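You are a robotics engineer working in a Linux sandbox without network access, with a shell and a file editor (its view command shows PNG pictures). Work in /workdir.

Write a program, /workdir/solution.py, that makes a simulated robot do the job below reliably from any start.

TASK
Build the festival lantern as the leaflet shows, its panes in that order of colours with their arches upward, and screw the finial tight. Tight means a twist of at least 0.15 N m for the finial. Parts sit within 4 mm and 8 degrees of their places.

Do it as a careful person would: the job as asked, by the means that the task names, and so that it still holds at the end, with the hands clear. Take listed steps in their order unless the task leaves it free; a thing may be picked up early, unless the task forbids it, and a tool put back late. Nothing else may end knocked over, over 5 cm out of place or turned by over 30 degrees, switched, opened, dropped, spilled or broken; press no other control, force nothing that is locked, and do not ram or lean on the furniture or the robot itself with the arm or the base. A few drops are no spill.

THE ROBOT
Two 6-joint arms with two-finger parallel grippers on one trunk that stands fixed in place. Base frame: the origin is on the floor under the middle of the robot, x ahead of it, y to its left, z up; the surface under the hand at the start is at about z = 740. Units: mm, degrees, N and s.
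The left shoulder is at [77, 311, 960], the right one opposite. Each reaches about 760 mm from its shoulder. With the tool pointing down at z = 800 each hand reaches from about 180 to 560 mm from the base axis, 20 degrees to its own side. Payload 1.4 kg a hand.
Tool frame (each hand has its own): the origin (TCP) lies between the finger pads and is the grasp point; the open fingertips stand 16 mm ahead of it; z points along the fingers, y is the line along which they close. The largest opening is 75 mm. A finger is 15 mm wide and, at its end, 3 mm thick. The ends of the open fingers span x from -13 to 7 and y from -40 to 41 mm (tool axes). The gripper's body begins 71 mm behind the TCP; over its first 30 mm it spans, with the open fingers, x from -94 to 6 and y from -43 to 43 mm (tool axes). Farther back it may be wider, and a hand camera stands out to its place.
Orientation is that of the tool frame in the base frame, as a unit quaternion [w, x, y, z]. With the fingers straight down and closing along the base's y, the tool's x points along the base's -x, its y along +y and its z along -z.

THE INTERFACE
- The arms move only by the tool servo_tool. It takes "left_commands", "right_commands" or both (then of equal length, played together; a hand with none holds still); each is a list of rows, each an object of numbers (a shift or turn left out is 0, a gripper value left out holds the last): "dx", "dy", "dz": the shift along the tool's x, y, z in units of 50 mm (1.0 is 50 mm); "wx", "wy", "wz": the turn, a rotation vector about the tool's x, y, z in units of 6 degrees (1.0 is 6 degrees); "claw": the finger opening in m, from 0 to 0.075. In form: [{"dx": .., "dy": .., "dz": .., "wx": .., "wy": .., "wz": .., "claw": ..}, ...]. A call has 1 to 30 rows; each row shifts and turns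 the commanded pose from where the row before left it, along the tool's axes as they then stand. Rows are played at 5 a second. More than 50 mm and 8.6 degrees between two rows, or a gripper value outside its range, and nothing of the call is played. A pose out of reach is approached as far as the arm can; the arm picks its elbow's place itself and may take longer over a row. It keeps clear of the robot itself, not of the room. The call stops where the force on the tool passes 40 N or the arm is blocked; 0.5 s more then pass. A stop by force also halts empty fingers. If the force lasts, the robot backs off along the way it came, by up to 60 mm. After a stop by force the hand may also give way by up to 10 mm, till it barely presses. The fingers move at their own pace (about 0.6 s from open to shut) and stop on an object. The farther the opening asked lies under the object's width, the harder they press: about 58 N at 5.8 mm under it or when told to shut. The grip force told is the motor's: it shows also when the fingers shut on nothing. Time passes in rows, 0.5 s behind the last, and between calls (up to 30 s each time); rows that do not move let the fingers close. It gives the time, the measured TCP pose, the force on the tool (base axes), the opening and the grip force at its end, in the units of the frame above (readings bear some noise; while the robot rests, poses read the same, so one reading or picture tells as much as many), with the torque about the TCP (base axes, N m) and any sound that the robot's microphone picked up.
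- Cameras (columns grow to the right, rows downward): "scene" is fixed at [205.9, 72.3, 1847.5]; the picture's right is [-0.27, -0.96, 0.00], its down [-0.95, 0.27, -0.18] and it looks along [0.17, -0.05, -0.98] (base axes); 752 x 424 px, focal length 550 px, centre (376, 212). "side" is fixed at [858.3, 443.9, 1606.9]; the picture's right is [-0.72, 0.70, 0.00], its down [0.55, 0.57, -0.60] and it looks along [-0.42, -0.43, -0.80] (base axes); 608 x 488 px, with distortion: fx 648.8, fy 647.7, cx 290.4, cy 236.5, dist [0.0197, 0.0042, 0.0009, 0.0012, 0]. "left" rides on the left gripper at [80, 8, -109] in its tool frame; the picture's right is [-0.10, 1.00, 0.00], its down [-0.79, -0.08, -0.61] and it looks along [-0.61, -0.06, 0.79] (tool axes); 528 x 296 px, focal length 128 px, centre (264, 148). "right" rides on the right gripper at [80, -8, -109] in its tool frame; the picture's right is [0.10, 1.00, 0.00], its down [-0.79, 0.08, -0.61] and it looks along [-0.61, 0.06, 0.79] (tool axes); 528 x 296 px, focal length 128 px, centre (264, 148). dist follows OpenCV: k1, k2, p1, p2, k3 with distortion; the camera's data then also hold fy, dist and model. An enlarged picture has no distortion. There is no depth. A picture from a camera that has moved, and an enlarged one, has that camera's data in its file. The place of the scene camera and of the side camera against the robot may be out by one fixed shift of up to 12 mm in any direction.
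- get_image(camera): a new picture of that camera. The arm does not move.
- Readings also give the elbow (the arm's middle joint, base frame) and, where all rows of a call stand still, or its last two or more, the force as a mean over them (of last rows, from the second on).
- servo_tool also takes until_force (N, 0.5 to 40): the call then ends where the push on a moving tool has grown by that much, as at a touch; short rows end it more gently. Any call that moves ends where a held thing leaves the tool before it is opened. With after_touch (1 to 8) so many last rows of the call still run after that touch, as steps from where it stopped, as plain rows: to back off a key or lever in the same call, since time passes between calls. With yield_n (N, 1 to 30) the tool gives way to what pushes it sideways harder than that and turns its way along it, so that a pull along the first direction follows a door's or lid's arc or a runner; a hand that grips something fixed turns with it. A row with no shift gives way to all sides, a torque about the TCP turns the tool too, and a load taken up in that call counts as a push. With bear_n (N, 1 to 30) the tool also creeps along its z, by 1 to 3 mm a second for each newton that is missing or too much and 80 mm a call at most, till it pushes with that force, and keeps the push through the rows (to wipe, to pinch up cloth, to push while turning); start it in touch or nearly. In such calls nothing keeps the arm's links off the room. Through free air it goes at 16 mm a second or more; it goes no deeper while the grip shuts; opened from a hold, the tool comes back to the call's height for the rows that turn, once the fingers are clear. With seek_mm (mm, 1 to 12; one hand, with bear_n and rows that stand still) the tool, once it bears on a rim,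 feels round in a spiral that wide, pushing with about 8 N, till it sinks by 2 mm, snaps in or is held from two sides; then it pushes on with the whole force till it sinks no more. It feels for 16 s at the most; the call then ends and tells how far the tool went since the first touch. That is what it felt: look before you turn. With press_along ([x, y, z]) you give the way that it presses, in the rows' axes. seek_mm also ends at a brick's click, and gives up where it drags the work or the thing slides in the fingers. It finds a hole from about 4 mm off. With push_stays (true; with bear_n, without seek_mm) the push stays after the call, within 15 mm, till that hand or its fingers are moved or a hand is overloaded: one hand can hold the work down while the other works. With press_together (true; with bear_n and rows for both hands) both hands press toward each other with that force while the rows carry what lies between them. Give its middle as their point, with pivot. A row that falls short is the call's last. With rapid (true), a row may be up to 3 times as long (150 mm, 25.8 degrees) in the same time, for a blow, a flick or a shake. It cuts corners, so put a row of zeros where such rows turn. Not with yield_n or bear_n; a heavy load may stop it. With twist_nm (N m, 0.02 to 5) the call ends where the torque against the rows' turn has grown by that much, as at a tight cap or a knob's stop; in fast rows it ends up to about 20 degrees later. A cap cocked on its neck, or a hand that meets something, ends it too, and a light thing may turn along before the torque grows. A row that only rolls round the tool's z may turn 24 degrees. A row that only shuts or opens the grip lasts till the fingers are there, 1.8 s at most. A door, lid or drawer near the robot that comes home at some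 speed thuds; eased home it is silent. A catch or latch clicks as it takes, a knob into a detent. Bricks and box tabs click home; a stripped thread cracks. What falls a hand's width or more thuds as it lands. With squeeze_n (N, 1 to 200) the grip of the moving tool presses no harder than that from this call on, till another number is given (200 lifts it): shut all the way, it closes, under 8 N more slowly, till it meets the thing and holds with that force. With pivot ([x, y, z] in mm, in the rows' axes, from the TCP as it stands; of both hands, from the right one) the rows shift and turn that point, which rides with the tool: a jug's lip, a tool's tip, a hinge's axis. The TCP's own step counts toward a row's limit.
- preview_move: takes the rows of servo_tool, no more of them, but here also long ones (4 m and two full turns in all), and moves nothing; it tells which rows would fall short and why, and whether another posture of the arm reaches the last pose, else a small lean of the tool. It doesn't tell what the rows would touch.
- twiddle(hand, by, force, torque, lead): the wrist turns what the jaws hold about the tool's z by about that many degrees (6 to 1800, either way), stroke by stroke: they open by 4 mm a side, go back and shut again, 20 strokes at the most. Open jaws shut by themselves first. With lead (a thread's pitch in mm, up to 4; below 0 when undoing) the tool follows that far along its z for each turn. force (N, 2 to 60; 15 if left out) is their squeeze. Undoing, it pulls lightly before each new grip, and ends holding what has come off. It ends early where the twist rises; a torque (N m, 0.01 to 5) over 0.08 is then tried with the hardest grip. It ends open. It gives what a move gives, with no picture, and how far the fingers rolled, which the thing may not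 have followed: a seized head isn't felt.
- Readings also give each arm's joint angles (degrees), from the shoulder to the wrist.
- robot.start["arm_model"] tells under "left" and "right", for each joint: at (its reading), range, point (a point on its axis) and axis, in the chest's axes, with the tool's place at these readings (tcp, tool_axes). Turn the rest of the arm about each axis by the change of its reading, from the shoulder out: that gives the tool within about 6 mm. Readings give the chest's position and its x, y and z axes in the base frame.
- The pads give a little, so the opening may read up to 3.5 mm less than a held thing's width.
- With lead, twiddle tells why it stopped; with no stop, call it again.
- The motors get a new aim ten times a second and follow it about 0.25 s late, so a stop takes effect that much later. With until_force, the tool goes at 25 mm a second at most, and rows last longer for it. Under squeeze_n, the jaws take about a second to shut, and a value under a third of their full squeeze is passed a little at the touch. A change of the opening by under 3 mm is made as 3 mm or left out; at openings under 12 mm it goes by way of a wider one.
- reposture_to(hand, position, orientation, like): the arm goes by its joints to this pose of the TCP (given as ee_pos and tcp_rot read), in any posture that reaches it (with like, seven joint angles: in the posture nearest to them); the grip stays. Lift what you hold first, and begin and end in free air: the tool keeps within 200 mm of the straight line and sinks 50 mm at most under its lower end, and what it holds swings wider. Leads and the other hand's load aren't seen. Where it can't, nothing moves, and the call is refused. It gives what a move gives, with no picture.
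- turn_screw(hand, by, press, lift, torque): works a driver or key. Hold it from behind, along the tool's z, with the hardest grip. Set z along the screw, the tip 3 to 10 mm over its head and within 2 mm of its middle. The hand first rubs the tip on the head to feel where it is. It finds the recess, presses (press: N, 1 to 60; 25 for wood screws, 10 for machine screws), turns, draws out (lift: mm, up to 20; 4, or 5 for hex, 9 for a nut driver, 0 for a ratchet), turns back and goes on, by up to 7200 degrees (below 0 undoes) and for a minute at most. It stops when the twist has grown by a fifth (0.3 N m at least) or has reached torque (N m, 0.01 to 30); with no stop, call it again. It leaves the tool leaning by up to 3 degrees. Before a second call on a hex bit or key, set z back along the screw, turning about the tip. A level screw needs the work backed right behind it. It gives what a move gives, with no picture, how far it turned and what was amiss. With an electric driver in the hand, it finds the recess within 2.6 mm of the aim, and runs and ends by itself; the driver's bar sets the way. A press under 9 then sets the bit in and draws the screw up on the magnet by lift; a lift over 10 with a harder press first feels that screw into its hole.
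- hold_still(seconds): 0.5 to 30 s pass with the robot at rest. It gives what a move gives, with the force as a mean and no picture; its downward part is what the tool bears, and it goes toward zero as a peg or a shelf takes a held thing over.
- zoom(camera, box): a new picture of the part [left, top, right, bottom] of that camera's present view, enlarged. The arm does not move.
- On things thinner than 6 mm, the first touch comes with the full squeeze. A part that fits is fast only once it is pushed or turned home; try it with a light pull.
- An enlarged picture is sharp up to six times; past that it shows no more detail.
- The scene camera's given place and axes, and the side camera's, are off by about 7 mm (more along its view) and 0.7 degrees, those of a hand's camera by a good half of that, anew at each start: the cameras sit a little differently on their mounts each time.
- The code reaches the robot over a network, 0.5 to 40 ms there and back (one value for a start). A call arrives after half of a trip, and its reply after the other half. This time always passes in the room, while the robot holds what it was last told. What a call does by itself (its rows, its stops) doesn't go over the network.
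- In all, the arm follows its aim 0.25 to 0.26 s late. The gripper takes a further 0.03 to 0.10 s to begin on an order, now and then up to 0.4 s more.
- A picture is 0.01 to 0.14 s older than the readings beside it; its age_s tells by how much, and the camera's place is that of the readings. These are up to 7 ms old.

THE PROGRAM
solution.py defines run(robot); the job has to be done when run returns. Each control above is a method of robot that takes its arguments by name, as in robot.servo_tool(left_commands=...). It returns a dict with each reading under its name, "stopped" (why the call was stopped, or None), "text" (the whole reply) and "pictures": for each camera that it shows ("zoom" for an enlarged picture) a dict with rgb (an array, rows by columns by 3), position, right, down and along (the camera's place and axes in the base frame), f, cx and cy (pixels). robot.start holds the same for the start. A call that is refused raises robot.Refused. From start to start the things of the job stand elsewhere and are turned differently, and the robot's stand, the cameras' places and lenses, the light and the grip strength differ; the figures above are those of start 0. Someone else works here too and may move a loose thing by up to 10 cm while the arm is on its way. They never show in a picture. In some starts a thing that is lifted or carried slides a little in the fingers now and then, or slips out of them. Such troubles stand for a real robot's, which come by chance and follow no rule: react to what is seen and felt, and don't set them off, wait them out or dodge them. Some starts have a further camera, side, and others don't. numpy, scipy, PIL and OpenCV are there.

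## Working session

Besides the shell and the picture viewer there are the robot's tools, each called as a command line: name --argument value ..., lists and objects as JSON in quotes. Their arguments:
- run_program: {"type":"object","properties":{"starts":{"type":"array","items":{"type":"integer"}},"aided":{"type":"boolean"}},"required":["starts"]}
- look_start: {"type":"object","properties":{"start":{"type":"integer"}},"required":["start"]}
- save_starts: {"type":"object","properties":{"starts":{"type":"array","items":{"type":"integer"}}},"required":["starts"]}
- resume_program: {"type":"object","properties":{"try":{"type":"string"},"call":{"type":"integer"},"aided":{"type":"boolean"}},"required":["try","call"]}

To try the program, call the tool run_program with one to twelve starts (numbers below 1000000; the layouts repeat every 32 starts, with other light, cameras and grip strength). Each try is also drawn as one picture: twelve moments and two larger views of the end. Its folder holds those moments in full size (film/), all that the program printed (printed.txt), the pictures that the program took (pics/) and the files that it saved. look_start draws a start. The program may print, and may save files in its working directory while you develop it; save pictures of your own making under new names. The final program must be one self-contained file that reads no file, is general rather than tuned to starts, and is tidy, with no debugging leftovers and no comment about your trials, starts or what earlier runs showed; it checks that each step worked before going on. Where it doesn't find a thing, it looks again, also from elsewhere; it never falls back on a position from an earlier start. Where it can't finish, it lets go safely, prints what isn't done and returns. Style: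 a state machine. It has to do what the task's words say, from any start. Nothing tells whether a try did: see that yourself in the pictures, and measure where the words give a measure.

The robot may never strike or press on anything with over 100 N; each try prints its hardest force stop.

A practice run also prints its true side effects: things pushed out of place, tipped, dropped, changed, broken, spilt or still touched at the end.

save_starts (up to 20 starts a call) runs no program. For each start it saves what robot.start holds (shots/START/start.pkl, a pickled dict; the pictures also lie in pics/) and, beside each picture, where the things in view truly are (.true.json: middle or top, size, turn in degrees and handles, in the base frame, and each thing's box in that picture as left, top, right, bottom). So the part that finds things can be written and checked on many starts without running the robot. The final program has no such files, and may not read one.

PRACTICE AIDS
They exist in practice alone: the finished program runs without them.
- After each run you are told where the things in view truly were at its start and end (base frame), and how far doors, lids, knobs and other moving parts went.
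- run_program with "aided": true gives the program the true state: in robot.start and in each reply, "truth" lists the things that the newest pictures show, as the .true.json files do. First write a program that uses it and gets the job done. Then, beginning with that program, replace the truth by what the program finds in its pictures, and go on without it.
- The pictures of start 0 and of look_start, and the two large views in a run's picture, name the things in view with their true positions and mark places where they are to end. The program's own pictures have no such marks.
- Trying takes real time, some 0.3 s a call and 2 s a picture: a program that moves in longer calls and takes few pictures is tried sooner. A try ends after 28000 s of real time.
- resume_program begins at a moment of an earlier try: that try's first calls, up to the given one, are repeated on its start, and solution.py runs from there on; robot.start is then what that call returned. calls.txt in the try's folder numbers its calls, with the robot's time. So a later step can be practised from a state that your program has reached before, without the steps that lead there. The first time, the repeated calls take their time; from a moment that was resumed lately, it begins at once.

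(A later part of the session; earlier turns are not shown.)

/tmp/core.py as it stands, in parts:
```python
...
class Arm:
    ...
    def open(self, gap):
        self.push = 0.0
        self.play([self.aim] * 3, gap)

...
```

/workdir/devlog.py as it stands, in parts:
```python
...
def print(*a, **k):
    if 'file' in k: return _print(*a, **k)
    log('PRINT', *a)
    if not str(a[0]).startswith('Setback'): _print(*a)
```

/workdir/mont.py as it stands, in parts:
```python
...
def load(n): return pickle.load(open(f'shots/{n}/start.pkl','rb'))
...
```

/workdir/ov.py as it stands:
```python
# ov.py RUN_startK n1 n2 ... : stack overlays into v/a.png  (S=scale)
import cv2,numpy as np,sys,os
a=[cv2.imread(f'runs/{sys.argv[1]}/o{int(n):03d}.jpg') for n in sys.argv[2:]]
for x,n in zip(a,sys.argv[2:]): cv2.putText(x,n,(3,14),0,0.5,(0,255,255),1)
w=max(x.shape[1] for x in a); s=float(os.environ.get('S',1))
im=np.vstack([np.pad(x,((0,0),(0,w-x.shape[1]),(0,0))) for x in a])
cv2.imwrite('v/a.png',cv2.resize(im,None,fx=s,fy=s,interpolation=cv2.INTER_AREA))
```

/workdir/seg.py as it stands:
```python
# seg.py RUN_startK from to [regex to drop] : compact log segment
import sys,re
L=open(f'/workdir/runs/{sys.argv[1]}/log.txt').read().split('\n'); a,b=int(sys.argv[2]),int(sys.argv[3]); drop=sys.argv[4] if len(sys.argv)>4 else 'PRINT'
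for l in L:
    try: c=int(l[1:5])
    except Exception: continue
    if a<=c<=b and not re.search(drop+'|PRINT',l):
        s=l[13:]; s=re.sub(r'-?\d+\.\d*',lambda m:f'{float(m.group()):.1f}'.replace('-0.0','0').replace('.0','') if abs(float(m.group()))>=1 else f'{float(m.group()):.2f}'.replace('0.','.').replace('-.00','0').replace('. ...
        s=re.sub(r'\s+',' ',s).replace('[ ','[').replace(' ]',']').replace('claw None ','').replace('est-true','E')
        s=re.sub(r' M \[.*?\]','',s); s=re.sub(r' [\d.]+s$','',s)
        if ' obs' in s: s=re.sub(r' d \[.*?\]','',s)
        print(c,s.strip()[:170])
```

```bash
cd /workdir; for s in 97 100 102 103 105 106 98; do echo "== $s"; python3 seg.py 045_start$s 0 1400 'obs|moved \[|play|STATE|take|find_in_hand True|find_part.*moved [12][0-9][0-9]|carry no free|reach the right' | awk '$1>12' | cut -c1-165 | head -22; done
```

```text
== 97
39 FIND find_near True holder [-198.1 -31.4 .40] ax[.01 -.39] | E [-.09 .60 .30] tilt 0 z1 perched True moved 5.5
93 FIND find_near True candle [-213.1 -324.1 -3] ax[-16.5 .03] | E [-.55 -.09 .89] tilt 17 z.96 perched True moved .60
515 FIND find_in_hand False green [57.8 .78 16.6] ax[-.35 -.30] | E [.58 -.45 .62] tilt 1 z1 perched False moved 0
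515 SETBACK fit the green is not to be seen in the hand
710 SETBACK fit the green has slid in the fingers
741 SETBACK fit the green does not go home
797 SETBACK fit the green does not go home
815 SETBACK fit the green does not go home
829 SETBACK fit the green does not go home
971 FIND find_near True ring [53.9 -224.1 .40] ax[-.04 0] | E [-.15 -.10 .40] tilt 0 z1 perched True moved 3.4
1047 FIND find_near True dome [10.3 -383.8 .71] ax[-.70 -.09] | E [.75 -.87 .71] tilt 0 z1 perched True moved .70
1117 FIND find_near True bead [-77 -318.4 -.13] ax[.02 -.02] z1 perched False moved .30
1176 FIND find_near True finial [-123.4 -375.8 13.1] ax[-25.1 51.5] z0 perched False moved 2.9
1225 ROOF a-66 h87.6 sway [-.50 1] tw .10 push 0 Fz -1 Mz 0 raw -.01 trim [-.20 1.9] hand[0 0 0 0 0 0] d [2 1] y-42 r [1 1] y30
1234 ROOF a0 h87.6 sway [-.30 .70] tw 0 push 0 Fz .70 Mz -.06 raw -.03 trim [0 0] hand[-10 2 -35 0 0 0] d [2 1] y-42 r [1 1] y30
1239 ROOF a66 h87.5 sway [-.20 .90] tw 0 push 0 Fz -1.1 Mz .01 raw .02 trim [0 0] hand[0 1 -1 0 0 0] d [2 1] y-42 r [1 1] y30
1245 ROOF a-66 h87.1 sway [-.60 .60] tw .20 push 6 Fz 5.4 Mz .05 raw .03 trim [0 0] hand[0 0 -1 0 0 0] d [0 1] y-42 r [1 1] y30
1249 ROOF a-66 h87.1 sway [.20 .20] tw 0 push 0 Fz 1 Mz .02 raw .01 trim [0 0] hand[0 0 0 0 0 0] d [2 -1] y-42 r [1 0] y30
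1254 ROOF a66 h87.2 sway [.10 .70] tw .40 push 0 Fz -.70 Mz -.02 raw -.01 trim [0 0] hand[-2 1 0 0 0 0] d [2 0] y-42 r [1 1] y30
1258 ROOF a66 h87.1 sway [0 .70] tw .40 push 0 Fz .10 Mz -.01 raw 0 trim [0 0] hand[0 -1 -1 0 0 0] d [2 0] y-42 r [1 1] y30
1264 ROOF a-66 h86.6 sway [0 .80] tw .30 push 6 Fz 7.6 Mz .03 raw .01 trim [0 0] hand[-1 0 -1 0 0 0] d [2 0] y-42 r [1 0] y30
1268 ROOF a-66 h86.6 sway [.40 -.30] tw .10 push 0 Fz 2.2 Mz -.01 raw -.01 trim [0 0] hand[-1 0 -1 0 -1 0] d [3 -1] y-42 r [2 0] y30
== 100
40 FIND find_near True holder [-126 43.9 .51] ax[-.04 .19] | E [.01 -.08 .41] tilt 0 z1 perched False moved .50
96 FIND find_near True candle [-121 -47.4 1.4] ax[-.17 -.09] | E [-.06 -.46 1.4] tilt 0 z1 perched False moved 1.4
162 STOPPED stopped in row 6 (right hand): the held thing left the tool; the commanded pose is now the measured one
162 SETBACK carry the right arm was stopped: stopped in row 6 (right hand): the held thing left the tool; the commanded pose is now the measured one
178 FIND find_near True pillar [-81 131.7 7.9] ax[-56.1 -11.5] | E [.10 .05 .05] tilt 90 z0 perched False moved .90
188 STOPPED stopped in row 3 (left hand): the force on the tool passed its limit at 41 N (the readings are from after the stop); the commanded pose is now the measur
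190 STOPPED stopped in row 6 (left hand): the held thing left the tool; the commanded pose is now the measured one
190 SETBACK fetch the left arm was stopped: stopped in row 6 (left hand): the held thing left the tool; the commanded pose is now the measured one
197 FIND find_near True pillar [-78.7 135.1 7.9] ax[-53.4 -20.6] | E [-.14 0 1.1] tilt 90 z0 perched False moved 8.3
662 STOPPED stopped in row 9 (left hand): the held thing left the tool; the commanded pose is now the measured one
662 TEXT heard: thud
662 SETBACK carry the left arm was stopped: stopped in row 9 (left hand): the held thing left the tool; the commanded pose is now the measured one
671 FIND find_part True green [-27.3 309.3 6.6] ax[-49.9 5.9] | E [.23 .68 .24] tilt 61 z.48 perched True moved 48.1
674 DOUBTFUL ['blue [-25 272 0] ax[0 0] | E [40 -41 16] tilt 61']
677 FIND find_near True green [-27.6 308.5 7.3] ax[-49.8 5.8] | E [-.02 -.18 1.1] tilt 61 z.48 perched True moved 1.2
683 FIND find_near False blue [-25 272 0] ax[0 0] | E [40 -41 16] tilt 61 z1 perched False moved 0
691 FIND find_part True blue [-47.1 245.1 12] ax[-23.2 -52.4] | E [-.53 -.23 2.9] tilt 90 z-.02 perched True moved 83.5
697 FIND find_near True blue [-46.9 245.4 8.4] ax[-23.3 -52.3] | E [-.35 .07 .33] tilt 90 z0 perched True moved 2.6
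763 SETBACK fetch the green is not where it was
769 FIND find_near True green [-28.3 306 8.1] ax[-56.3 10.4] | E [-.55 -.15 .05] tilt 87 z.05 perched True moved 19.2
863 FIND find_near True green [-171.7 23.1 2.1] ax[28.7 49.6] | E [-.18 -.64 .07] tilt 90 z0 perched False moved .40
879 FIND find_near True blue [-49.7 227.7 2.4] ax[-20.8 -53.4] | E [-.26 -.35 .36] tilt 90 z0 perched False moved 18.9
== 102
40 FIND find_part False bead [0 0 0] ax[0 0] z1 perched False moved 0
47 FIND find_part False bead [0 0 0] ax[0 0] z1 perched False moved 0
54 FIND find_part True bead [-221 -253.4 -9] ax[-.01 .01] z1 perched False moved 336.3
54 [509.7 17.4 757.1] [('pink', [-100, 272, 0]), ('blue', [-100, 352, 0]), ('blue', [-25, 272, 0]), ('green', [-25, 352, 0]), ('green', [50, 272, 0]), ('pink', [50, 
61 FIND find_near True holder [-208 58 -1.9] ax[-17.3 .96] | E [-.36 .10 .63] tilt 18 z.95 perched True moved 7.9
115 FIND find_near True candle [-138.4 -492.4 -8.4] ax[-.17 .18] | E [.47 -.37 .57] tilt 0 z1 perched False moved .80
844 SETBACK check the blue does not sit in its place
852 FIND find_near True blue [28.7 49.8 15.7] ax[.85 2.2] | E [.34 .49 -.30] tilt 3 z1 perched True moved 2.1
1005 FIND find_near True ring [40.9 -191.2 .33] ax[-.03 .04] | E [-.15 -.25 .33] tilt 0 z1 perched True moved .30
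1081 FIND find_near True dome [79.8 -431 -2.7] ax[-.80 -8] | E [1.1 -1.3 -.12] tilt 8 z.99 perched True moved 4.8
1140 FIND find_near True bead [-221.5 -254.3 -8.8] ax[.07 .05] z1 perched False moved 1.1
1205 SETBACK check the bead does not sit in its place
1213 FIND find_near True bead [2.2 -.53 179.2] ax[.20 -.29] z1 perched True moved 1.4
1224 FIND find_near True finial [-129.4 -121.6 12.5] ax[-8.9 56.6] z0 perched False moved .50
1304 ROOF a-54 h86.8 sway [.20 -.20] tw -.40 push 0 Fz -1.3 Mz .05 raw .03 trim [-.80 -.90] hand[0 0 0 0 0 1] d [1 2] y-105 r [1 1] y150
1313 ROOF a0 h87.5 sway [.40 -.40] tw -.80 push 0 Fz 0 Mz .01 raw .01 trim [0 0] hand[-7 -4 -32 0 0 1] d [1 1] y-105 r [1 0] y150
1317 ROOF a60 h87.4 sway [.10 -.60] tw -.60 push 0 Fz .90 Mz .09 raw .07 trim [0 0] hand[0 1 3 0 0 0] d [1 1] y-105 r [1 0] y150
1320 ROOF a60 h87.4 sway [-.10 -.60] tw -.70 push 0 Fz -.30 Mz -.04 raw -.03 trim [0 0] hand[0 1 1 0 0 0] d [1 1] y-105 r [1 0] y150
1325 ROOF a-60 h86.9 sway [-.10 -.20] tw -.40 push 6 Fz 4 Mz .05 raw .03 trim [0 0] hand[0 0 -1 0 0 0] d [1 1] y-105 r [1 0] y150
1328 ROOF a-60 h87.4 sway [0 0] tw 0 push 0 Fz -1.6 Mz 0 raw 0 trim [0 0] hand[0 0 0 0 0 0] d [1 0] y-105 r [1 0] y150
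1332 ROOF a60 h87.2 sway [-.20 -.10] tw -.50 push 0 Fz -.50 Mz -.02 raw -.01 trim [0 0] hand[-2 -1 -1 0 0 0] d [1 0] y-105 r [1 0] y150
1335 ROOF a60 h87.1 sway [0 -.10] tw -.40 push 0 Fz .30 Mz 0 raw .01 trim [0 0] hand[0 1 0 0 0 0] d [1 0] y-105 r [1 0] y150
== 103
39 FIND find_near True holder [-10.5 -402.2 1.1] ax[-.37 .70] | E [.52 -.15 1] tilt 0 z1 perched True moved 1.5
97 FIND find_near True candle [-190 66.9 1.3] ax[-.77 -.73] | E [-.39 -.45 1.3] tilt 0 z1 perched True moved 1.4
913 DOUBTFUL ['pillar [57.3 32.8 16.1] ax[-.11 -.03] | E [-.83 -.25 .11] tilt 0']
921 FIND find_near True pillar [58.9 43.1 16] ax[-1 -6.5] | E [-.04 4.1 -.34] tilt 0 z.99 perched True moved 4.4
928 SETBACK fetch the pillar is not where it was
937 FIND find_near False pillar [58.8 41.8 16] ax[-.69 -6] | E [.16 3.2 -.31] tilt 0 z.99 perched True moved 0
946 FIND find_part False pillar [58.8 41.8 16] ax[-.69 -6] | E [.16 3.2 -.31] tilt 0 z.99 perched True moved 0
953 FIND find_part True pillar [53.7 26.4 22.2] ax[49 29.6] | E [41 20.8 -45.4] tilt 0 z.03 perched True moved 63.4
959 FIND find_near False pillar [53.7 26.4 22.2] ax[49 29.6] | E [41 20.8 -45.4] tilt 0 z.03 perched True moved 0
968 FIND find_part True pillar [55 33.7 120.1] ax[10.8 -2.7] | E [6.9 -1.8 -.88] tilt 0 z-.98 perched True moved 60.5
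975 FIND find_near True pillar [56.6 32 118.1] ax[5.5 .13] | E [3.7 -.83 -3.6] tilt 0 z-1 perched True moved 4.4
1011 FIND find_near True pillar [-128.9 -391.3 7.9] ax[-.42 57.3] | E [-.32 -.28 1.1] tilt 90 z0 perched False moved 2.1
1037 SETBACK carry the pillar has slid in the fingers
1081 FIND find_near True ring [-.88 -237.9 .25] ax[0 .04] | E [.12 .07 .25] tilt 0 z1 perched False moved .50
1133 FIND find_near True dome [120.3 -393.9 -.10] ax[-.81 .16] | E [1.6 -.80 -.11] tilt 0 z1 perched True moved 1.6
1198 FIND find_near True bead [-198.6 -126 .59] ax[.51 -.06] z1 perched True moved 2.7
1242 FIND find_near True finial [128.8 -247.3 5.2] ax[47.2 32.4] z0 perched False moved 2
1287 FIND find_near True finial [-143.2 -141.1 12.8] ax[57.3 -.57] z0 perched False moved 4
1335 ROOF a-66 h86.8 sway [.10 .40] tw .30 push 0 Fz -.90 Mz -.02 raw -.03 trim [.30 .90] hand[-1 0 1 0 0 0] d [4 0] y129 r [2 0] y150
1344 ROOF a0 h87.3 sway [-.50 .30] tw .30 push 0 Fz .70 Mz .04 raw .02 trim [0 0] hand[-12 -2 -35 1 0 1] d [2 0] y129 r [1 0] y150
1349 ROOF a66 h86.8 sway [-.50 -.10] tw .10 push 0 Fz -.90 Mz 0 raw 0 trim [0 0] hand[-3 2 -1 0 0 0] d [2 0] y129 r [1 0] y150
1353 ROOF a66 h86.7 sway [-.40 -.20] tw .10 push 0 Fz .20 Mz 0 raw .01 trim [0 0] hand[-1 0 -1 0 0 0] d [2 0] y129 r [1 0] y150
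== 105
39 FIND find_near True holder [-174.1 -7.6 .69] ax[.15 -.20] | E [-.10 .37 .59] tilt 0 z1 perched False moved .90
95 FIND find_near True candle [-206 -306.3 -2] ax[-21 .92] | E [-.55 .13 .14] tilt 22 z.93 perched True moved .20
227 SETBACK fetch the pillar has slid in the fingers
550 SETBACK check the pink does not sit in its place
558 FIND find_near True pink [29.5 -49.4 16.6] ax[-1.2 2.3] | E [.56 .37 .55] tilt 3 z1 perched True moved 2
820 FIND find_near True ring [-58.2 -200.9 .87] ax[.19 .03] | E [-.17 -.89 .87] tilt 0 z1 perched False moved 1.1
872 FIND find_near True dome [7.5 -371.2 2.2] ax[-.79 .19] | E [-.09 -.10 2.2] tilt 0 z1 perched True moved 2
945 FIND find_near True bead [126.1 -198.7 3.8] ax[57.3 1.3] z0 perched False moved .40
954 SETBACK fetch the bead is not where it was
960 FIND find_near True bead [126.2 -198.6 3.7] ax[57.3 1.1] z0 perched False moved .30
996 SETBACK check the bead does not sit in its place
1004 FIND find_near True bead [1.6 -.67 179.5] ax[-.31 -.85] z1 perched True moved .60
1013 FIND find_near True finial [-177.5 -243 13.5] ax[-46.2 -33.9] z0 perched False moved 2.9
1042 FIND find_near True finial [-29.8 -222.1 13] ax[-.05 -57.3] z0 perched False moved 1
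1101 ROOF a-66 h87.6 sway [.30 -.50] tw .40 push 0 Fz -.30 Mz 0 raw 0 trim [1.1 -1.3] hand[0 0 0 -1 -1 0] d [3 0] y-126 r [2 0] y90
1110 ROOF a0 h87.4 sway [-.10 -.70] tw -.20 push 0 Fz .20 Mz 0 raw .01 trim [0 0] hand[-12 -1 -34 0 0 0] d [3 1] y-126 r [2 0] y90
1115 ROOF a66 h87 sway [.30 -1.1] tw -.30 push 0 Fz -.50 Mz -.01 raw 0 trim [0 0] hand[-1 1 0 0 0 0] d [3 1] y-126 r [2 0] y90
1121 ROOF a-66 h87.1 sway [0 -.70] tw -.20 push 6 Fz 3.9 Mz .06 raw .05 trim [0 0] hand[0 0 1 0 0 0] d [1 1] y-127 r [1 0] y90
1125 ROOF a-66 h87.2 sway [-.80 .30] tw .50 push 0 Fz -.30 Mz -.03 raw -.02 trim [0 0] hand[-1 0 1 0 0 0] d [-1 2] y-127 r [0 1] y90
1130 ROOF a66 h86.5 sway [.20 -.40] tw -.10 push 0 Fz -.60 Mz -.04 raw -.04 trim [0 0] hand[-1 1 -1 0 0 0] d [0 1] y-127 r [1 0] y90
1136 ROOF a-66 h86.6 sway [.40 -.10] tw .20 push 6 Fz 5.1 Mz .06 raw .05 trim [0 0] hand[0 0 0 0 0 0] d [0 1] y-127 r [1 0] y90
1140 ROOF a-66 h86.6 sway [.60 0] tw 0 push 0 Fz -.80 Mz .01 raw .02 trim [0 0] hand[0 0 1 0 0 0] d [1 0] y-128 r [1 0] y90
== 106
40 FIND find_near True holder [-158.9 113.9 .51] ax[-.02 .20] | E [.07 -.08 .41] tilt 0 z1 perched False moved 4.4
99 FIND find_near True candle [-170.1 -44.1 1.1] ax[.01 -.04] | E [-.09 -.17 1.1] tilt 0 z1 perched False moved 1.1
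829 FIND find_near True ring [15.1 -200.1 .25] ax[-.06 .03] | E [.05 -.07 .25] tilt 0 z1 perched False moved .30
884 FIND find_near True dome [129.4 -369.5 -1.9] ax[9.5 .12] | E [.92 -.38 -.54] tilt 10 z.99 perched True moved 1.7
952 FIND find_near True bead [-129.9 -414.1 -3.3] ax[.05 -37.7] z.75 perched True moved 1.6
1007 FIND find_near True finial [-27.5 -355.1 12.6] ax[-13.2 -55.8] z0 perched False moved 3.8
1047 ROOF a-66 h87.2 sway [-.20 .70] tw -.10 push 0 Fz .80 Mz -.01 raw -.01 trim [.50 .70] hand[0 0 0 0 0 0] d [1 1] y-165 r [1 0] y-30
1055 ROOF a0 h87.5 sway [-.80 .30] tw -.10 push 0 Fz -.20 Mz .01 raw 0 trim [0 0] hand[-9 3 -33 0 1 1] d [1 1] y-165 r [1 0] y-30
1059 ROOF a66 h87.5 sway [-.60 .50] tw -.20 push 0 Fz -1.5 Mz 0 raw .03 trim [0 0] hand[2 0 -1 0 0 0] d [1 1] y-165 r [1 0] y-30
1062 ROOF a66 h87.5 sway [-.50 .60] tw -.20 push 0 Fz .50 Mz -.02 raw -.01 trim [0 0] hand[1 0 0 0 0 0] d [1 1] y-165 r [1 0] y-30
1067 ROOF a-66 h87 sway [-1.3 .70] tw -.90 push 6 Fz 3.5 Mz .07 raw .05 trim [0 0] hand[2 0 1 0 1 0] d [0 2] y-166 r [-1 1] y-31
1070 ROOF a-66 h87.4 sway [-.70 -.10] tw .10 push 0 Fz -.90 Mz -.04 raw -.02 trim [0 0] hand[2 0 0 0 0 0] d [0 0] y-166 r [0 0] y-30
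1074 ROOF a66 h87.1 sway [-.40 .30] tw -.10 push 0 Fz -.50 Mz -.04 raw -.03 trim [0 0] hand[-1 1 0 0 0 0] d [0 0] y-166 r [0 0] y-30
1079 ROOF a-66 h86.7 sway [-.50 0] tw .20 push 6 Fz 4.8 Mz .05 raw .03 trim [0 0] hand[-1 0 0 0 0 0] d [0 0] y-166 r [0 0] y-30
1082 ROOF a-66 h86.7 sway [-.20 .10] tw 0 push 0 Fz .40 Mz -.03 raw -.03 trim [0 0] hand[-1 0 0 0 0 0] d [0 1] y-166 r [1 0] y-30
1086 ROOF a66 h86.7 sway [-.40 .20] tw 0 push 0 Fz .40 Mz -.06 raw -.05 trim [0 0] hand[-1 0 0 0 0 0] d [0 1] y-166 r [1 0] y-30
1091 ROOF a-66 h86.3 sway [-.20 0] tw .10 push 6 Fz 5 Mz .05 raw .05 trim [0 0] hand[1 0 1 0 0 -1] d [0 0] y-166 r [1 0] y-30
1094 ROOF a-66 h86.5 sway [.10 -.20] tw 0 push 0 Fz .10 Mz -.01 raw -.03 trim [0 0] hand[1 0 1 0 0 0] d [0 1] y-166 r [1 0] y-30
1098 ROOF a66 h86.2 sway [-.10 .10] tw .10 push 0 Fz -.60 Mz -.02 raw -.01 trim [0 0] hand[-1 1 0 0 0 0] d [0 1] y-166 r [1 0] y-30
1103 ROOF a-66 h86 sway [-.10 -.20] tw .10 push 6 Fz 4.2 Mz .03 raw .01 trim [0 0] hand[0 0 0 0 0 0] d [0 1] y-167 r [1 0] y-30
1106 ROOF a-66 h86.1 sway [.20 -.50] tw -.10 push 0 Fz .30 Mz -.01 raw -.01 trim [0 0] hand[0 0 1 0 0 0] d [1 1] y-166 r [1 0] y-30
1110 ROOF a66 h85.8 sway [-.10 .10] tw .20 push 0 Fz .90 Mz .01 raw 0 trim [0 0] hand[0 0 0 0 0 0] d [1 1] y-166 r [1 0] y-30
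== 98
39 FIND find_near True holder [-136.2 74.8 .79] ax[.03 .13] | E [-.18 -.21 .69] tilt 0 z1 perched False moved .80
115 FIND find_near True candle [-212 63 -2.9] ax[-17.3 -.77] | E [.16 -.31 .84] tilt 17 z.95 perched True moved .50
899 FIND find_near True ring [-10.3 -267.3 .56] ax[-.06 -.01] | E [-.31 -.26 .56] tilt 0 z1 perched False moved .60
954 FIND find_near True dome [17.6 -438.3 -3.5] ax[-.64 -7] | E [1.1 -1.8 .19] tilt 7 z.99 perched True moved 2.5
1012 FIND find_near True bead [-124.4 -88.6 .30] ax[.02 .09] z1 perched False moved .60
1057 FIND find_near True finial [-217.8 -199.5 4.4] ax[-12.2 -56] z0 perched False moved .90
1109 ROOF a-6 h88.6 sway [.20 .70] tw .10 push 0 Fz .10 Mz 0 raw -.01 trim [2.1 0] hand[1 0 -1 0 -1 1] d [2 2] y168 r [1 2] y-29
1142 END cpu 398.4
```

```bash
cd /workdir; python3 - <<'EOF'
import pickle
for s,cs in ((103,(905,921)),(104,(862,874))):
    O=pickle.load(open(f'runs/045_start{s}/obs.pkl','rb'))
    print(s,[(o['n'],o['call']) for o in O if cs[0]<=o['call']<=cs[1]])
EOF
ls runs/045_start103/f09*; cat t_bel2.py | head -30; python3 ov.py 045_start103 $(grep -a "^\[ 91[0-9].* obs\|^\[ 92[01].* obs" runs/045_start103/log.txt | sed 's/.*obs\([0-9]*\).*/\1/')
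```

```text
103 [(239, 905), (240, 910), (241, 913), (242, 917), (243, 921), (-1, 921)]
104 [(-1, 862), (218, 865), (219, 868), (-1, 868), (220, 871), (221, 874), (-1, 874)]
runs/045_start103/f0921_near_pillar.jpg
runs/045_start103/f0937_near_pillar.jpg
runs/045_start103/f0946_part_pillar.jpg
runs/045_start103/f0953_part_pillar.jpg
runs/045_start103/f0959_near_pillar.jpg
runs/045_start103/f0968_part_pillar.jpg
runs/045_start103/f0975_near_pillar.jpg
from dev import *
def one(run):
    O=pickle.load(open(f'runs/{run}/obs.pkl','rb')); pres=[]; absent=[]
    for k in range(8,len(O),6):
        try: vs,scene,parts=rebuild(run,O,k)
        except Exception as e: continue
        pil=[p for p in parts if p.name=='pillar']
        base=[b for b in scene if b.name=='base'][0]
        spots=[base.T@pose(polar(SOCKET_RADIUS,a,FLOOR_Z)) for a in range(30,360,60)]
        for T in spots:
            ps=[p for p in pil if norm((p.world-T)[:3,3])<3]
            if not ps and any(norm((p.world-T)[:2,3])<25 for p in pil): continue
            p=ps[0] if ps else Part('pillar',T)
            others=[b for b in scene if b is not p]; good,area=evidence(vs[:1],p,others,40); sc=vs[0].f/norm(p.centre-vs[0].camera.world[:3,3])
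            if area>max(700,120/sc**2): (pres if ps else absent).append((good/area,O[k]['n']))
    q=lambda a,ps:np.percentile([x[0] for x in a],ps).round(2) if a else None
    return f'{run} present {len(pres)} {q(pres,[0,2,10,50])} absent {len(absent)} {q(absent,[50,75,90,100])} low {[(round(a,2),n) for a,n in sorted(pres)[:4]]}'
if __name__=='__main__':
    from multiprocessing import Pool
    print('\n'.join(Pool(2).map(one,sys.argv[1:])))
```

View /workdir/v/a.png

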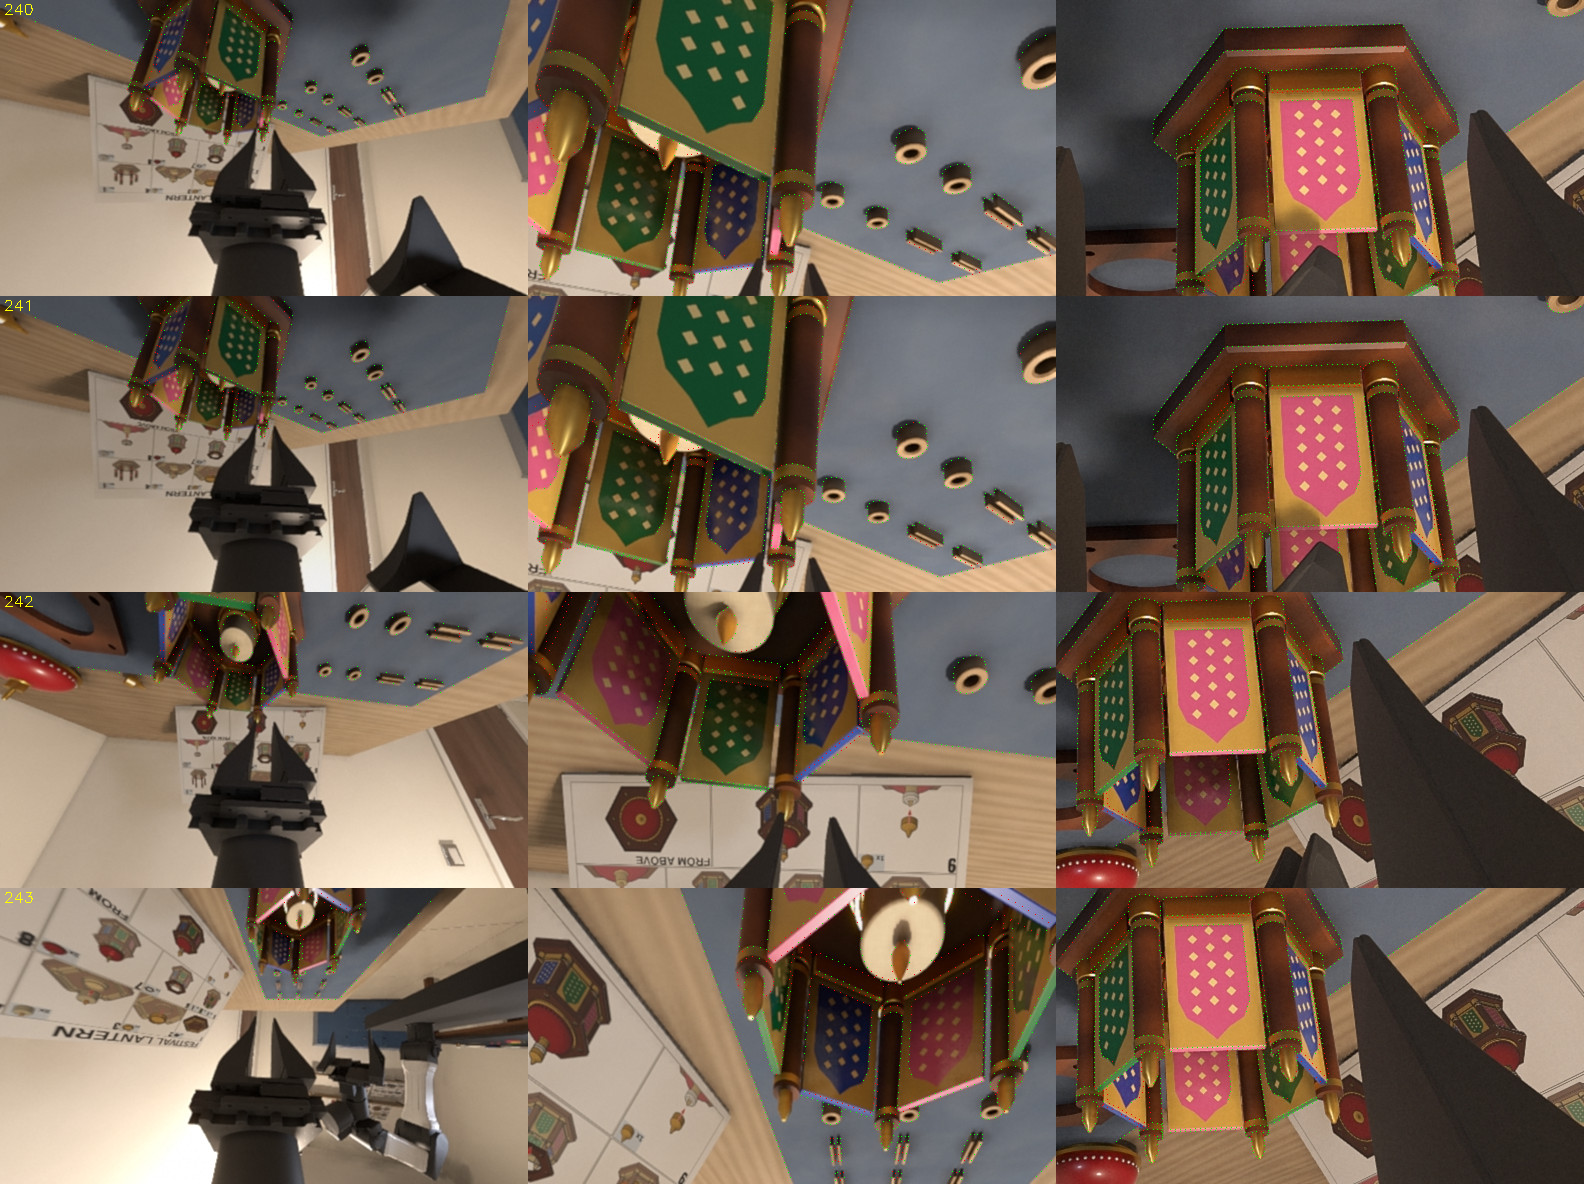

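```bash
cd /workdir && wc -l src/* && cat src/a_head.py src/b2_colours.py src/b_geom.py
```

```text
    22 src/a_head.py
   112 src/b2_colours.py
   118 src/b_geom.py
   154 src/c_solids.py
   197 src/d_vision.py
    84 src/e_kit.py
    56 src/f_linkage.py
   393 src/g_find.py
   245 src/h_arm.py
    78 src/i_room.py
   418 src/j_plan.py
   762 src/k_job.py
  2639 total
"""Builds the festival lantern: holder, candle, pillars, panes, roof ring, dome, bead, finial.

Every part has a small solid model. The models are matched to the edges in the pictures, which
tells where the hands, the board and the parts truly are. A planner picks hand, grip and way for
each part, and a state machine fetches, fits and checks the parts in the leaflet's order.

Lengths are in mm and angles in degrees, unless a name says otherwise. Poses are 4 x 4 matrices.
The world frame is the board's: its origin is on the mat under the middle of the lantern.
"""
import contextlib
import copy
import dataclasses
import enum
import functools
import itertools
import math

import cv2
import numpy as np
from scipy.spatial import ConvexHull, KDTree
from scipy.spatial.transform import Rotation


# ---------------------------------------------------------------------------- colours

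# Each material has two typical looks, relative to the blue mat in the same picture:
# (share, mean, deviations, correlations) of the logarithms of red / green, blue / green and green.
COLOURS = {
    'other': [(0.50, (0.160, -0.200, -0.60), (0.150, 0.150, 0.60), (-0.60, 0.00, 0.00)),
              (0.50, (0.150, -0.200, 0.45), (0.070, 0.090, 0.35), (-0.60, 0.00, 0.00))],
    'mat': [(0.11, (0.004, -0.011, -0.61), (0.022, 0.024, 0.18), (-0.21, -0.11, 0.12)),
            (0.89, (-0.000, 0.001, -0.02), (0.018, 0.019, 0.13), (-0.24, -0.08, 0.07))],
    'table': [(0.04, (0.253, -0.346, -0.51), (0.032, 0.054, 0.23), (-0.77, 0.01, 0.02)),
              (0.96, (0.250, -0.341, 0.22), (0.021, 0.025, 0.17), (-0.46, -0.56, 0.36))],
    'backdrop': [(0.50, (0.250, -0.341, 0.22), (0.025, 0.030, 0.25), (-0.46, -0.56, 0.36)),     # the table or the leaflet
                 (0.50, (0.140, -0.195, 0.55), (0.030, 0.035, 0.22), (-0.40, -0.36, 0.14))],
    'board': [(0.60, (0.290, -0.400, -1.00), (0.040, 0.060, 0.30), (-0.30, 0.00, 0.00)),
              (0.40, (0.280, -0.380, -0.30), (0.040, 0.060, 0.30), (-0.30, 0.00, 0.00))],
    'wood': [(0.54, (0.520, -0.418, -0.48), (0.054, 0.063, 0.21), (-0.78, 0.46, -0.21)),
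             (0.46, (0.442, -0.326, -0.26), (0.077, 0.063, 0.21), (-0.90, -0.62, 0.54))],
    'wood side': [(0.74, (0.554, -0.344, -1.16), (0.055, 0.082, 0.23), (-0.63, -0.07, -0.24)),
                  (0.26, (0.395, -0.165, -1.01), (0.103, 0.072, 0.30), (-0.76, -0.48, 0.13))],
    'bore': [(0.60, (0.540, -0.320, -2.10), (0.160, 0.150, 0.40), (-0.50, 0.30, -0.40)),
             (0.40, (0.550, -0.450, -1.40), (0.140, 0.250, 0.35), (-0.50, 0.00, 0.00))],
    'brass': [(0.84, (0.355, -0.907, 0.16), (0.046, 0.088, 0.25), (-0.82, -0.76, 0.62)),
              (0.16, (0.059, -0.282, 0.85), (0.041, 0.191, 0.11), (-0.59, -0.08, 0.09))],
    'brass side': [(0.18, (0.841, -1.171, -1.51), (0.163, 0.263, 0.36), (0.54, -0.76, -0.84)),
                   (0.82, (0.696, -1.190, -0.86), (0.115, 0.201, 0.29), (-0.76, -0.64, 0.44))],
    'gilt': [(0.24, (0.408, -0.813, -0.51), (0.175, 0.174, 0.21), (-0.60, -0.21, 0.05)),
             (0.76, (0.359, -0.862, -0.10), (0.069, 0.181, 0.32), (-0.80, -0.65, 0.44))],
    'outer gilt': [(0.63, (0.630, -1.440, -0.62), (0.070, 0.250, 0.31), (-0.30, -0.20, 0.00)),
                   (0.37, (0.200, -0.550, -0.55), (0.080, 0.170, 0.31), (-0.70, 0.00, 0.00))],
    'inner gilt': [(0.37, (0.570, -1.750, -0.70), (0.045, 0.270, 0.39), (-0.40, -0.30, 0.00)),
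                   (0.63, (0.510, -1.510, -0.34), (0.045, 0.260, 0.39), (-0.60, -0.30, 0.00))],
    'frame': [(0.06, (0.183, -0.413, -0.21), (0.449, 0.273, 0.44), (0.53, -0.41, 0.04)),
              (0.94, (0.316, -0.687, 0.00), (0.035, 0.097, 0.18), (-0.55, -0.41, 0.17))],
    'flame': [(0.52, (0.479, -0.949, -0.17), (0.018, 0.048, 0.21), (-0.23, -0.18, 0.02)),
              (0.48, (0.416, -0.835, 0.23), (0.045, 0.146, 0.26), (-0.67, -0.11, -0.52))],
    'stand': [(0.56, (0.293, -0.363, -0.95), (0.036, 0.054, 0.21), (-0.61, -0.16, 0.09)),
              (0.44, (0.279, -0.347, -0.61), (0.054, 0.078, 0.34), (-0.89, -0.29, 0.24))],
    'finger': [(0.92, (0.159, -0.178, -0.79), (0.032, 0.044, 0.19), (-0.55, -0.09, -0.11)),
               (0.08, (0.141, -0.183, 0.13), (0.084, 0.115, 0.34), (-0.97, 0.02, -0.07))],
    'wax': [(0.29, (0.210, -0.342, -0.11), (0.020, 0.027, 0.24), (-0.38, -0.19, 0.17)),
            (0.71, (0.183, -0.310, 0.55), (0.019, 0.026, 0.23), (-0.48, -0.57, 0.65))],
    'bead': [(0.30, (0.146, -0.193, 0.21), (0.027, 0.044, 0.26), (-0.73, -0.04, -0.10)),
             (0.70, (0.126, -0.181, 0.70), (0.022, 0.021, 0.13), (-0.40, -0.36, 0.14))],
    'red': [(0.69, (1.286, -0.098, -0.77), (0.143, 0.052, 0.19), (0.68, -0.72, -0.46)),
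            (0.31, (0.901, -0.145, -0.56), (0.246, 0.054, 0.45), (0.11, -0.83, 0.11))],
    'pink': [(0.43, (0.608, 0.074, -0.39), (0.117, 0.071, 0.19), (0.76, -0.42, -0.31)),
             (0.57, (0.669, -0.000, -0.34), (0.108, 0.088, 0.21), (0.73, -0.73, -0.50))],
    'blue': [(0.29, (-0.161, 0.447, -0.79), (0.139, 0.112, 0.18), (-0.87, 0.22, -0.24)),
             (0.71, (0.028, 0.194, -0.44), (0.085, 0.128, 0.26), (-0.80, 0.39, -0.61))],
    'green': [(0.33, (-0.545, -0.625, -0.46), (0.298, 0.103, 0.13), (0.36, 0.14, 0.30)),
              (0.67, (-0.166, -0.448, -0.28), (0.148, 0.114, 0.21), (0.03, 0.59, 0.17))],
}
USUAL_MAT = np.array([-0.05, 0.085, 4.65])
MATERIAL = {name: number for number, name in enumerate(COLOURS)}
LOOK_SHARE, LOOK_MEAN, LOOK_DEVIATION, LOOK_CORRELATION = (
    np.array([[look[k] for look in looks] for looks in COLOURS.values()]) for k in range(4))
LOOK_SPREAD = LOOK_DEVIATION[..., None] * np.linalg.cholesky(
    np.insert(LOOK_CORRELATION, 0, 1.0, -1)[..., [[0, 1, 2], [1, 0, 3], [2, 3, 0]]])
LOOK_WHITEN = np.linalg.inv(LOOK_SPREAD)
LOOK_PEAK = np.log(LOOK_SHARE * np.linalg.det(LOOK_WHITEN)) + 2.0


def colour_of(rgb):
    """Two colour ratios and the brightness, all as logarithms."""
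    logs = np.log(np.asarray(rgb, np.float32) + 6.0)
    return np.stack([logs[..., 0] - logs[..., 1], logs[..., 2] - logs[..., 1], logs[..., 1]], -1)


def mat_colour(rgb):
    """The colour of the blue mat in a picture, which serves as its white balance; None if too little shows."""
    colour = colour_of(cv2.blur(rgb, (5, 5))[::3, ::3]).reshape(-1, 3)
    blue = colour[:, 1] - colour[:, 0]
    colour = colour[(blue > -0.02) & (blue < 0.42) & (colour[:, 1] > 0.0) & (np.abs(colour[:, 2] - 4.55) < 0.55)]
    if len(colour) < 300:
        return None
    return np.median(colour[colour[:, 2] >= np.median(colour[:, 2])], 0)


def likelihood(colour, material):
    """How well colours (relative to the mat's) suit materials, as a logarithm; 0 is no better than chance."""
    off = np.einsum('...ij,...j->...i', LOOK_WHITEN[material], colour[..., None, :] - LOOK_MEAN[material])
    return np.maximum((LOOK_PEAK[material] - 3.5 * np.log1p((off ** 2).sum(-1) / 4.0)).max(-1), 0.0)


def vote(colour, material, other):
    """From 1, where a colour speaks for a material, to -1, where it speaks for the other."""
    return np.tanh((likelihood(colour, material) - likelihood(colour, other)) / 2)


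KIN = np.arange(len(COLOURS))
KIN[MATERIAL['wood side']] = MATERIAL['wood']   # a side that is turned up to the light looks like a top


def testimony(colour, material, behind):
    """As vote, for a part that may lie any way up in front of something."""
    own = np.maximum(likelihood(colour, material), likelihood(colour, KIN[material]))
    return np.tanh((own - likelihood(colour, behind)) / 2) * (KIN[material] != KIN[behind])


def distinct_pairs():
    """Which two materials differ enough for the edge between them to show."""
    numbers = np.arange(len(COLOURS))
    typical = LOOK_MEAN[:, :, None] + 1.5 * np.r_[np.eye(3), -np.eye(3)] @ LOOK_SPREAD.swapaxes(-1, -2)
    votes = vote(typical[:, None], numbers[:, None, None, None], numbers[:, None, None])
    clarity = (votes.mean(-1) * LOOK_SHARE[:, None]).sum(-1)
    return clarity + clarity.T > 1.5


DISTINCT = distinct_pairs()
LIKE_THE_ROOM = [MATERIAL['table'], MATERIAL['bead']]   # the table ends anywhere, and the leaflet is white
DISTINCT[LIKE_THE_ROOM, MATERIAL['other']] = DISTINCT[MATERIAL['other'], LIKE_THE_ROOM] = False

# ---------------------------------------------------------------------------- poses

UP = np.array([0.0, 0.0, 1.0])


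def unit(v):
    v = np.asarray(v, float)
    return v / (np.linalg.norm(v, axis=-1, keepdims=True) + 1e-12)


def norm(v):
    return float(np.linalg.norm(v))


def turn(vector):
    """Rotation matrix of a rotation vector in degrees."""
    return cv2.Rodrigues(np.radians(np.asarray(vector, float)))[0]


def turn_vector(matrix):
    return np.degrees(Rotation.from_matrix(matrix).as_rotvec())


def squared(matrix):
    """The rotation matrix nearest to a rounded one."""
    u, _, v = np.linalg.svd(np.asarray(matrix, float))
    return u @ v


def pose(place=(0, 0, 0), rotation=None):
    result = np.eye(4)
    result[:3, 3] = place
    if rotation is not None:
        result[:3, :3] = rotation
    return result


def spun(degrees, place=(0, 0, 0)):
    return pose(place, turn([0, 0, degrees]))


def inverse(T):
    return pose(-T[:3, :3].T @ T[:3, 3], T[:3, :3].T)


def carry(T, points):
    return np.asarray(points, float) @ T[:3, :3].T + T[:3, 3]


def carry_each(poses, points):
    """Points as each of many poses carries them."""
    return poses[:, None, :3, 3] + points @ poses[:, :3, :3].swapaxes(1, 2)


def poses_of(places, rotations):
    poses = np.tile(np.eye(4), (len(places), 1, 1))
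    poses[:, :3, 3], poses[:, :3, :3] = places, rotations
    return poses


def turns_of(vectors):
    return Rotation.from_rotvec(vectors, degrees=True).as_matrix()


def shifted(T, by):
    return pose(T[:3, 3] + by, T[:3, :3])


def from_step(step):
    return pose(step[:3], turn(step[3:]))


def to_step(T):
    return np.r_[T[:3, 3], turn_vector(T[:3, :3])]


def scatter(T, deviations):
    """The covariance of a body's pose whose steps have these deviations in a frame T of that body."""
    lever = np.kron(np.eye(2), T[:3, :3])
    lever[:3, 3:] = np.radians(np.cross(T[:3, 3], T[:3, :3].T).T)
    return lever @ np.diag(np.square(deviations)) @ lever.T


def between(A, B, share):
    swing = turn_vector(A[:3, :3].T @ B[:3, :3])
    return pose(A[:3, 3] + share * (B[:3, 3] - A[:3, 3]), A[:3, :3] @ turn(share * swing))


def apart(A, B):
    """Distance and angle between two poses."""
    step = to_step(inverse(A) @ B)
    return norm(step[:3]), norm(step[3:])


def angle_between(a, b):
    return math.degrees(math.atan2(norm(np.cross(a, b)), float(np.dot(a, b))))


def swing_onto(a, b):
    """The shortest rotation that takes direction a to direction b."""
    axis = np.cross(a, b)
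    if norm(axis) < 1e-9:
        axis = np.cross(a, [0.3, 0.5, 0.8])
    return turn(unit(axis) * angle_between(a, b))


def heading(v):
    return math.degrees(math.atan2(v[1], v[0]))


def polar(radius, degrees, z=0.0):
    return np.array([radius * math.cos(math.radians(degrees)), radius * math.sin(math.radians(degrees)), z])


def wrap(degrees, period=360.0):
    return (degrees + period / 2) % period - period / 2
```

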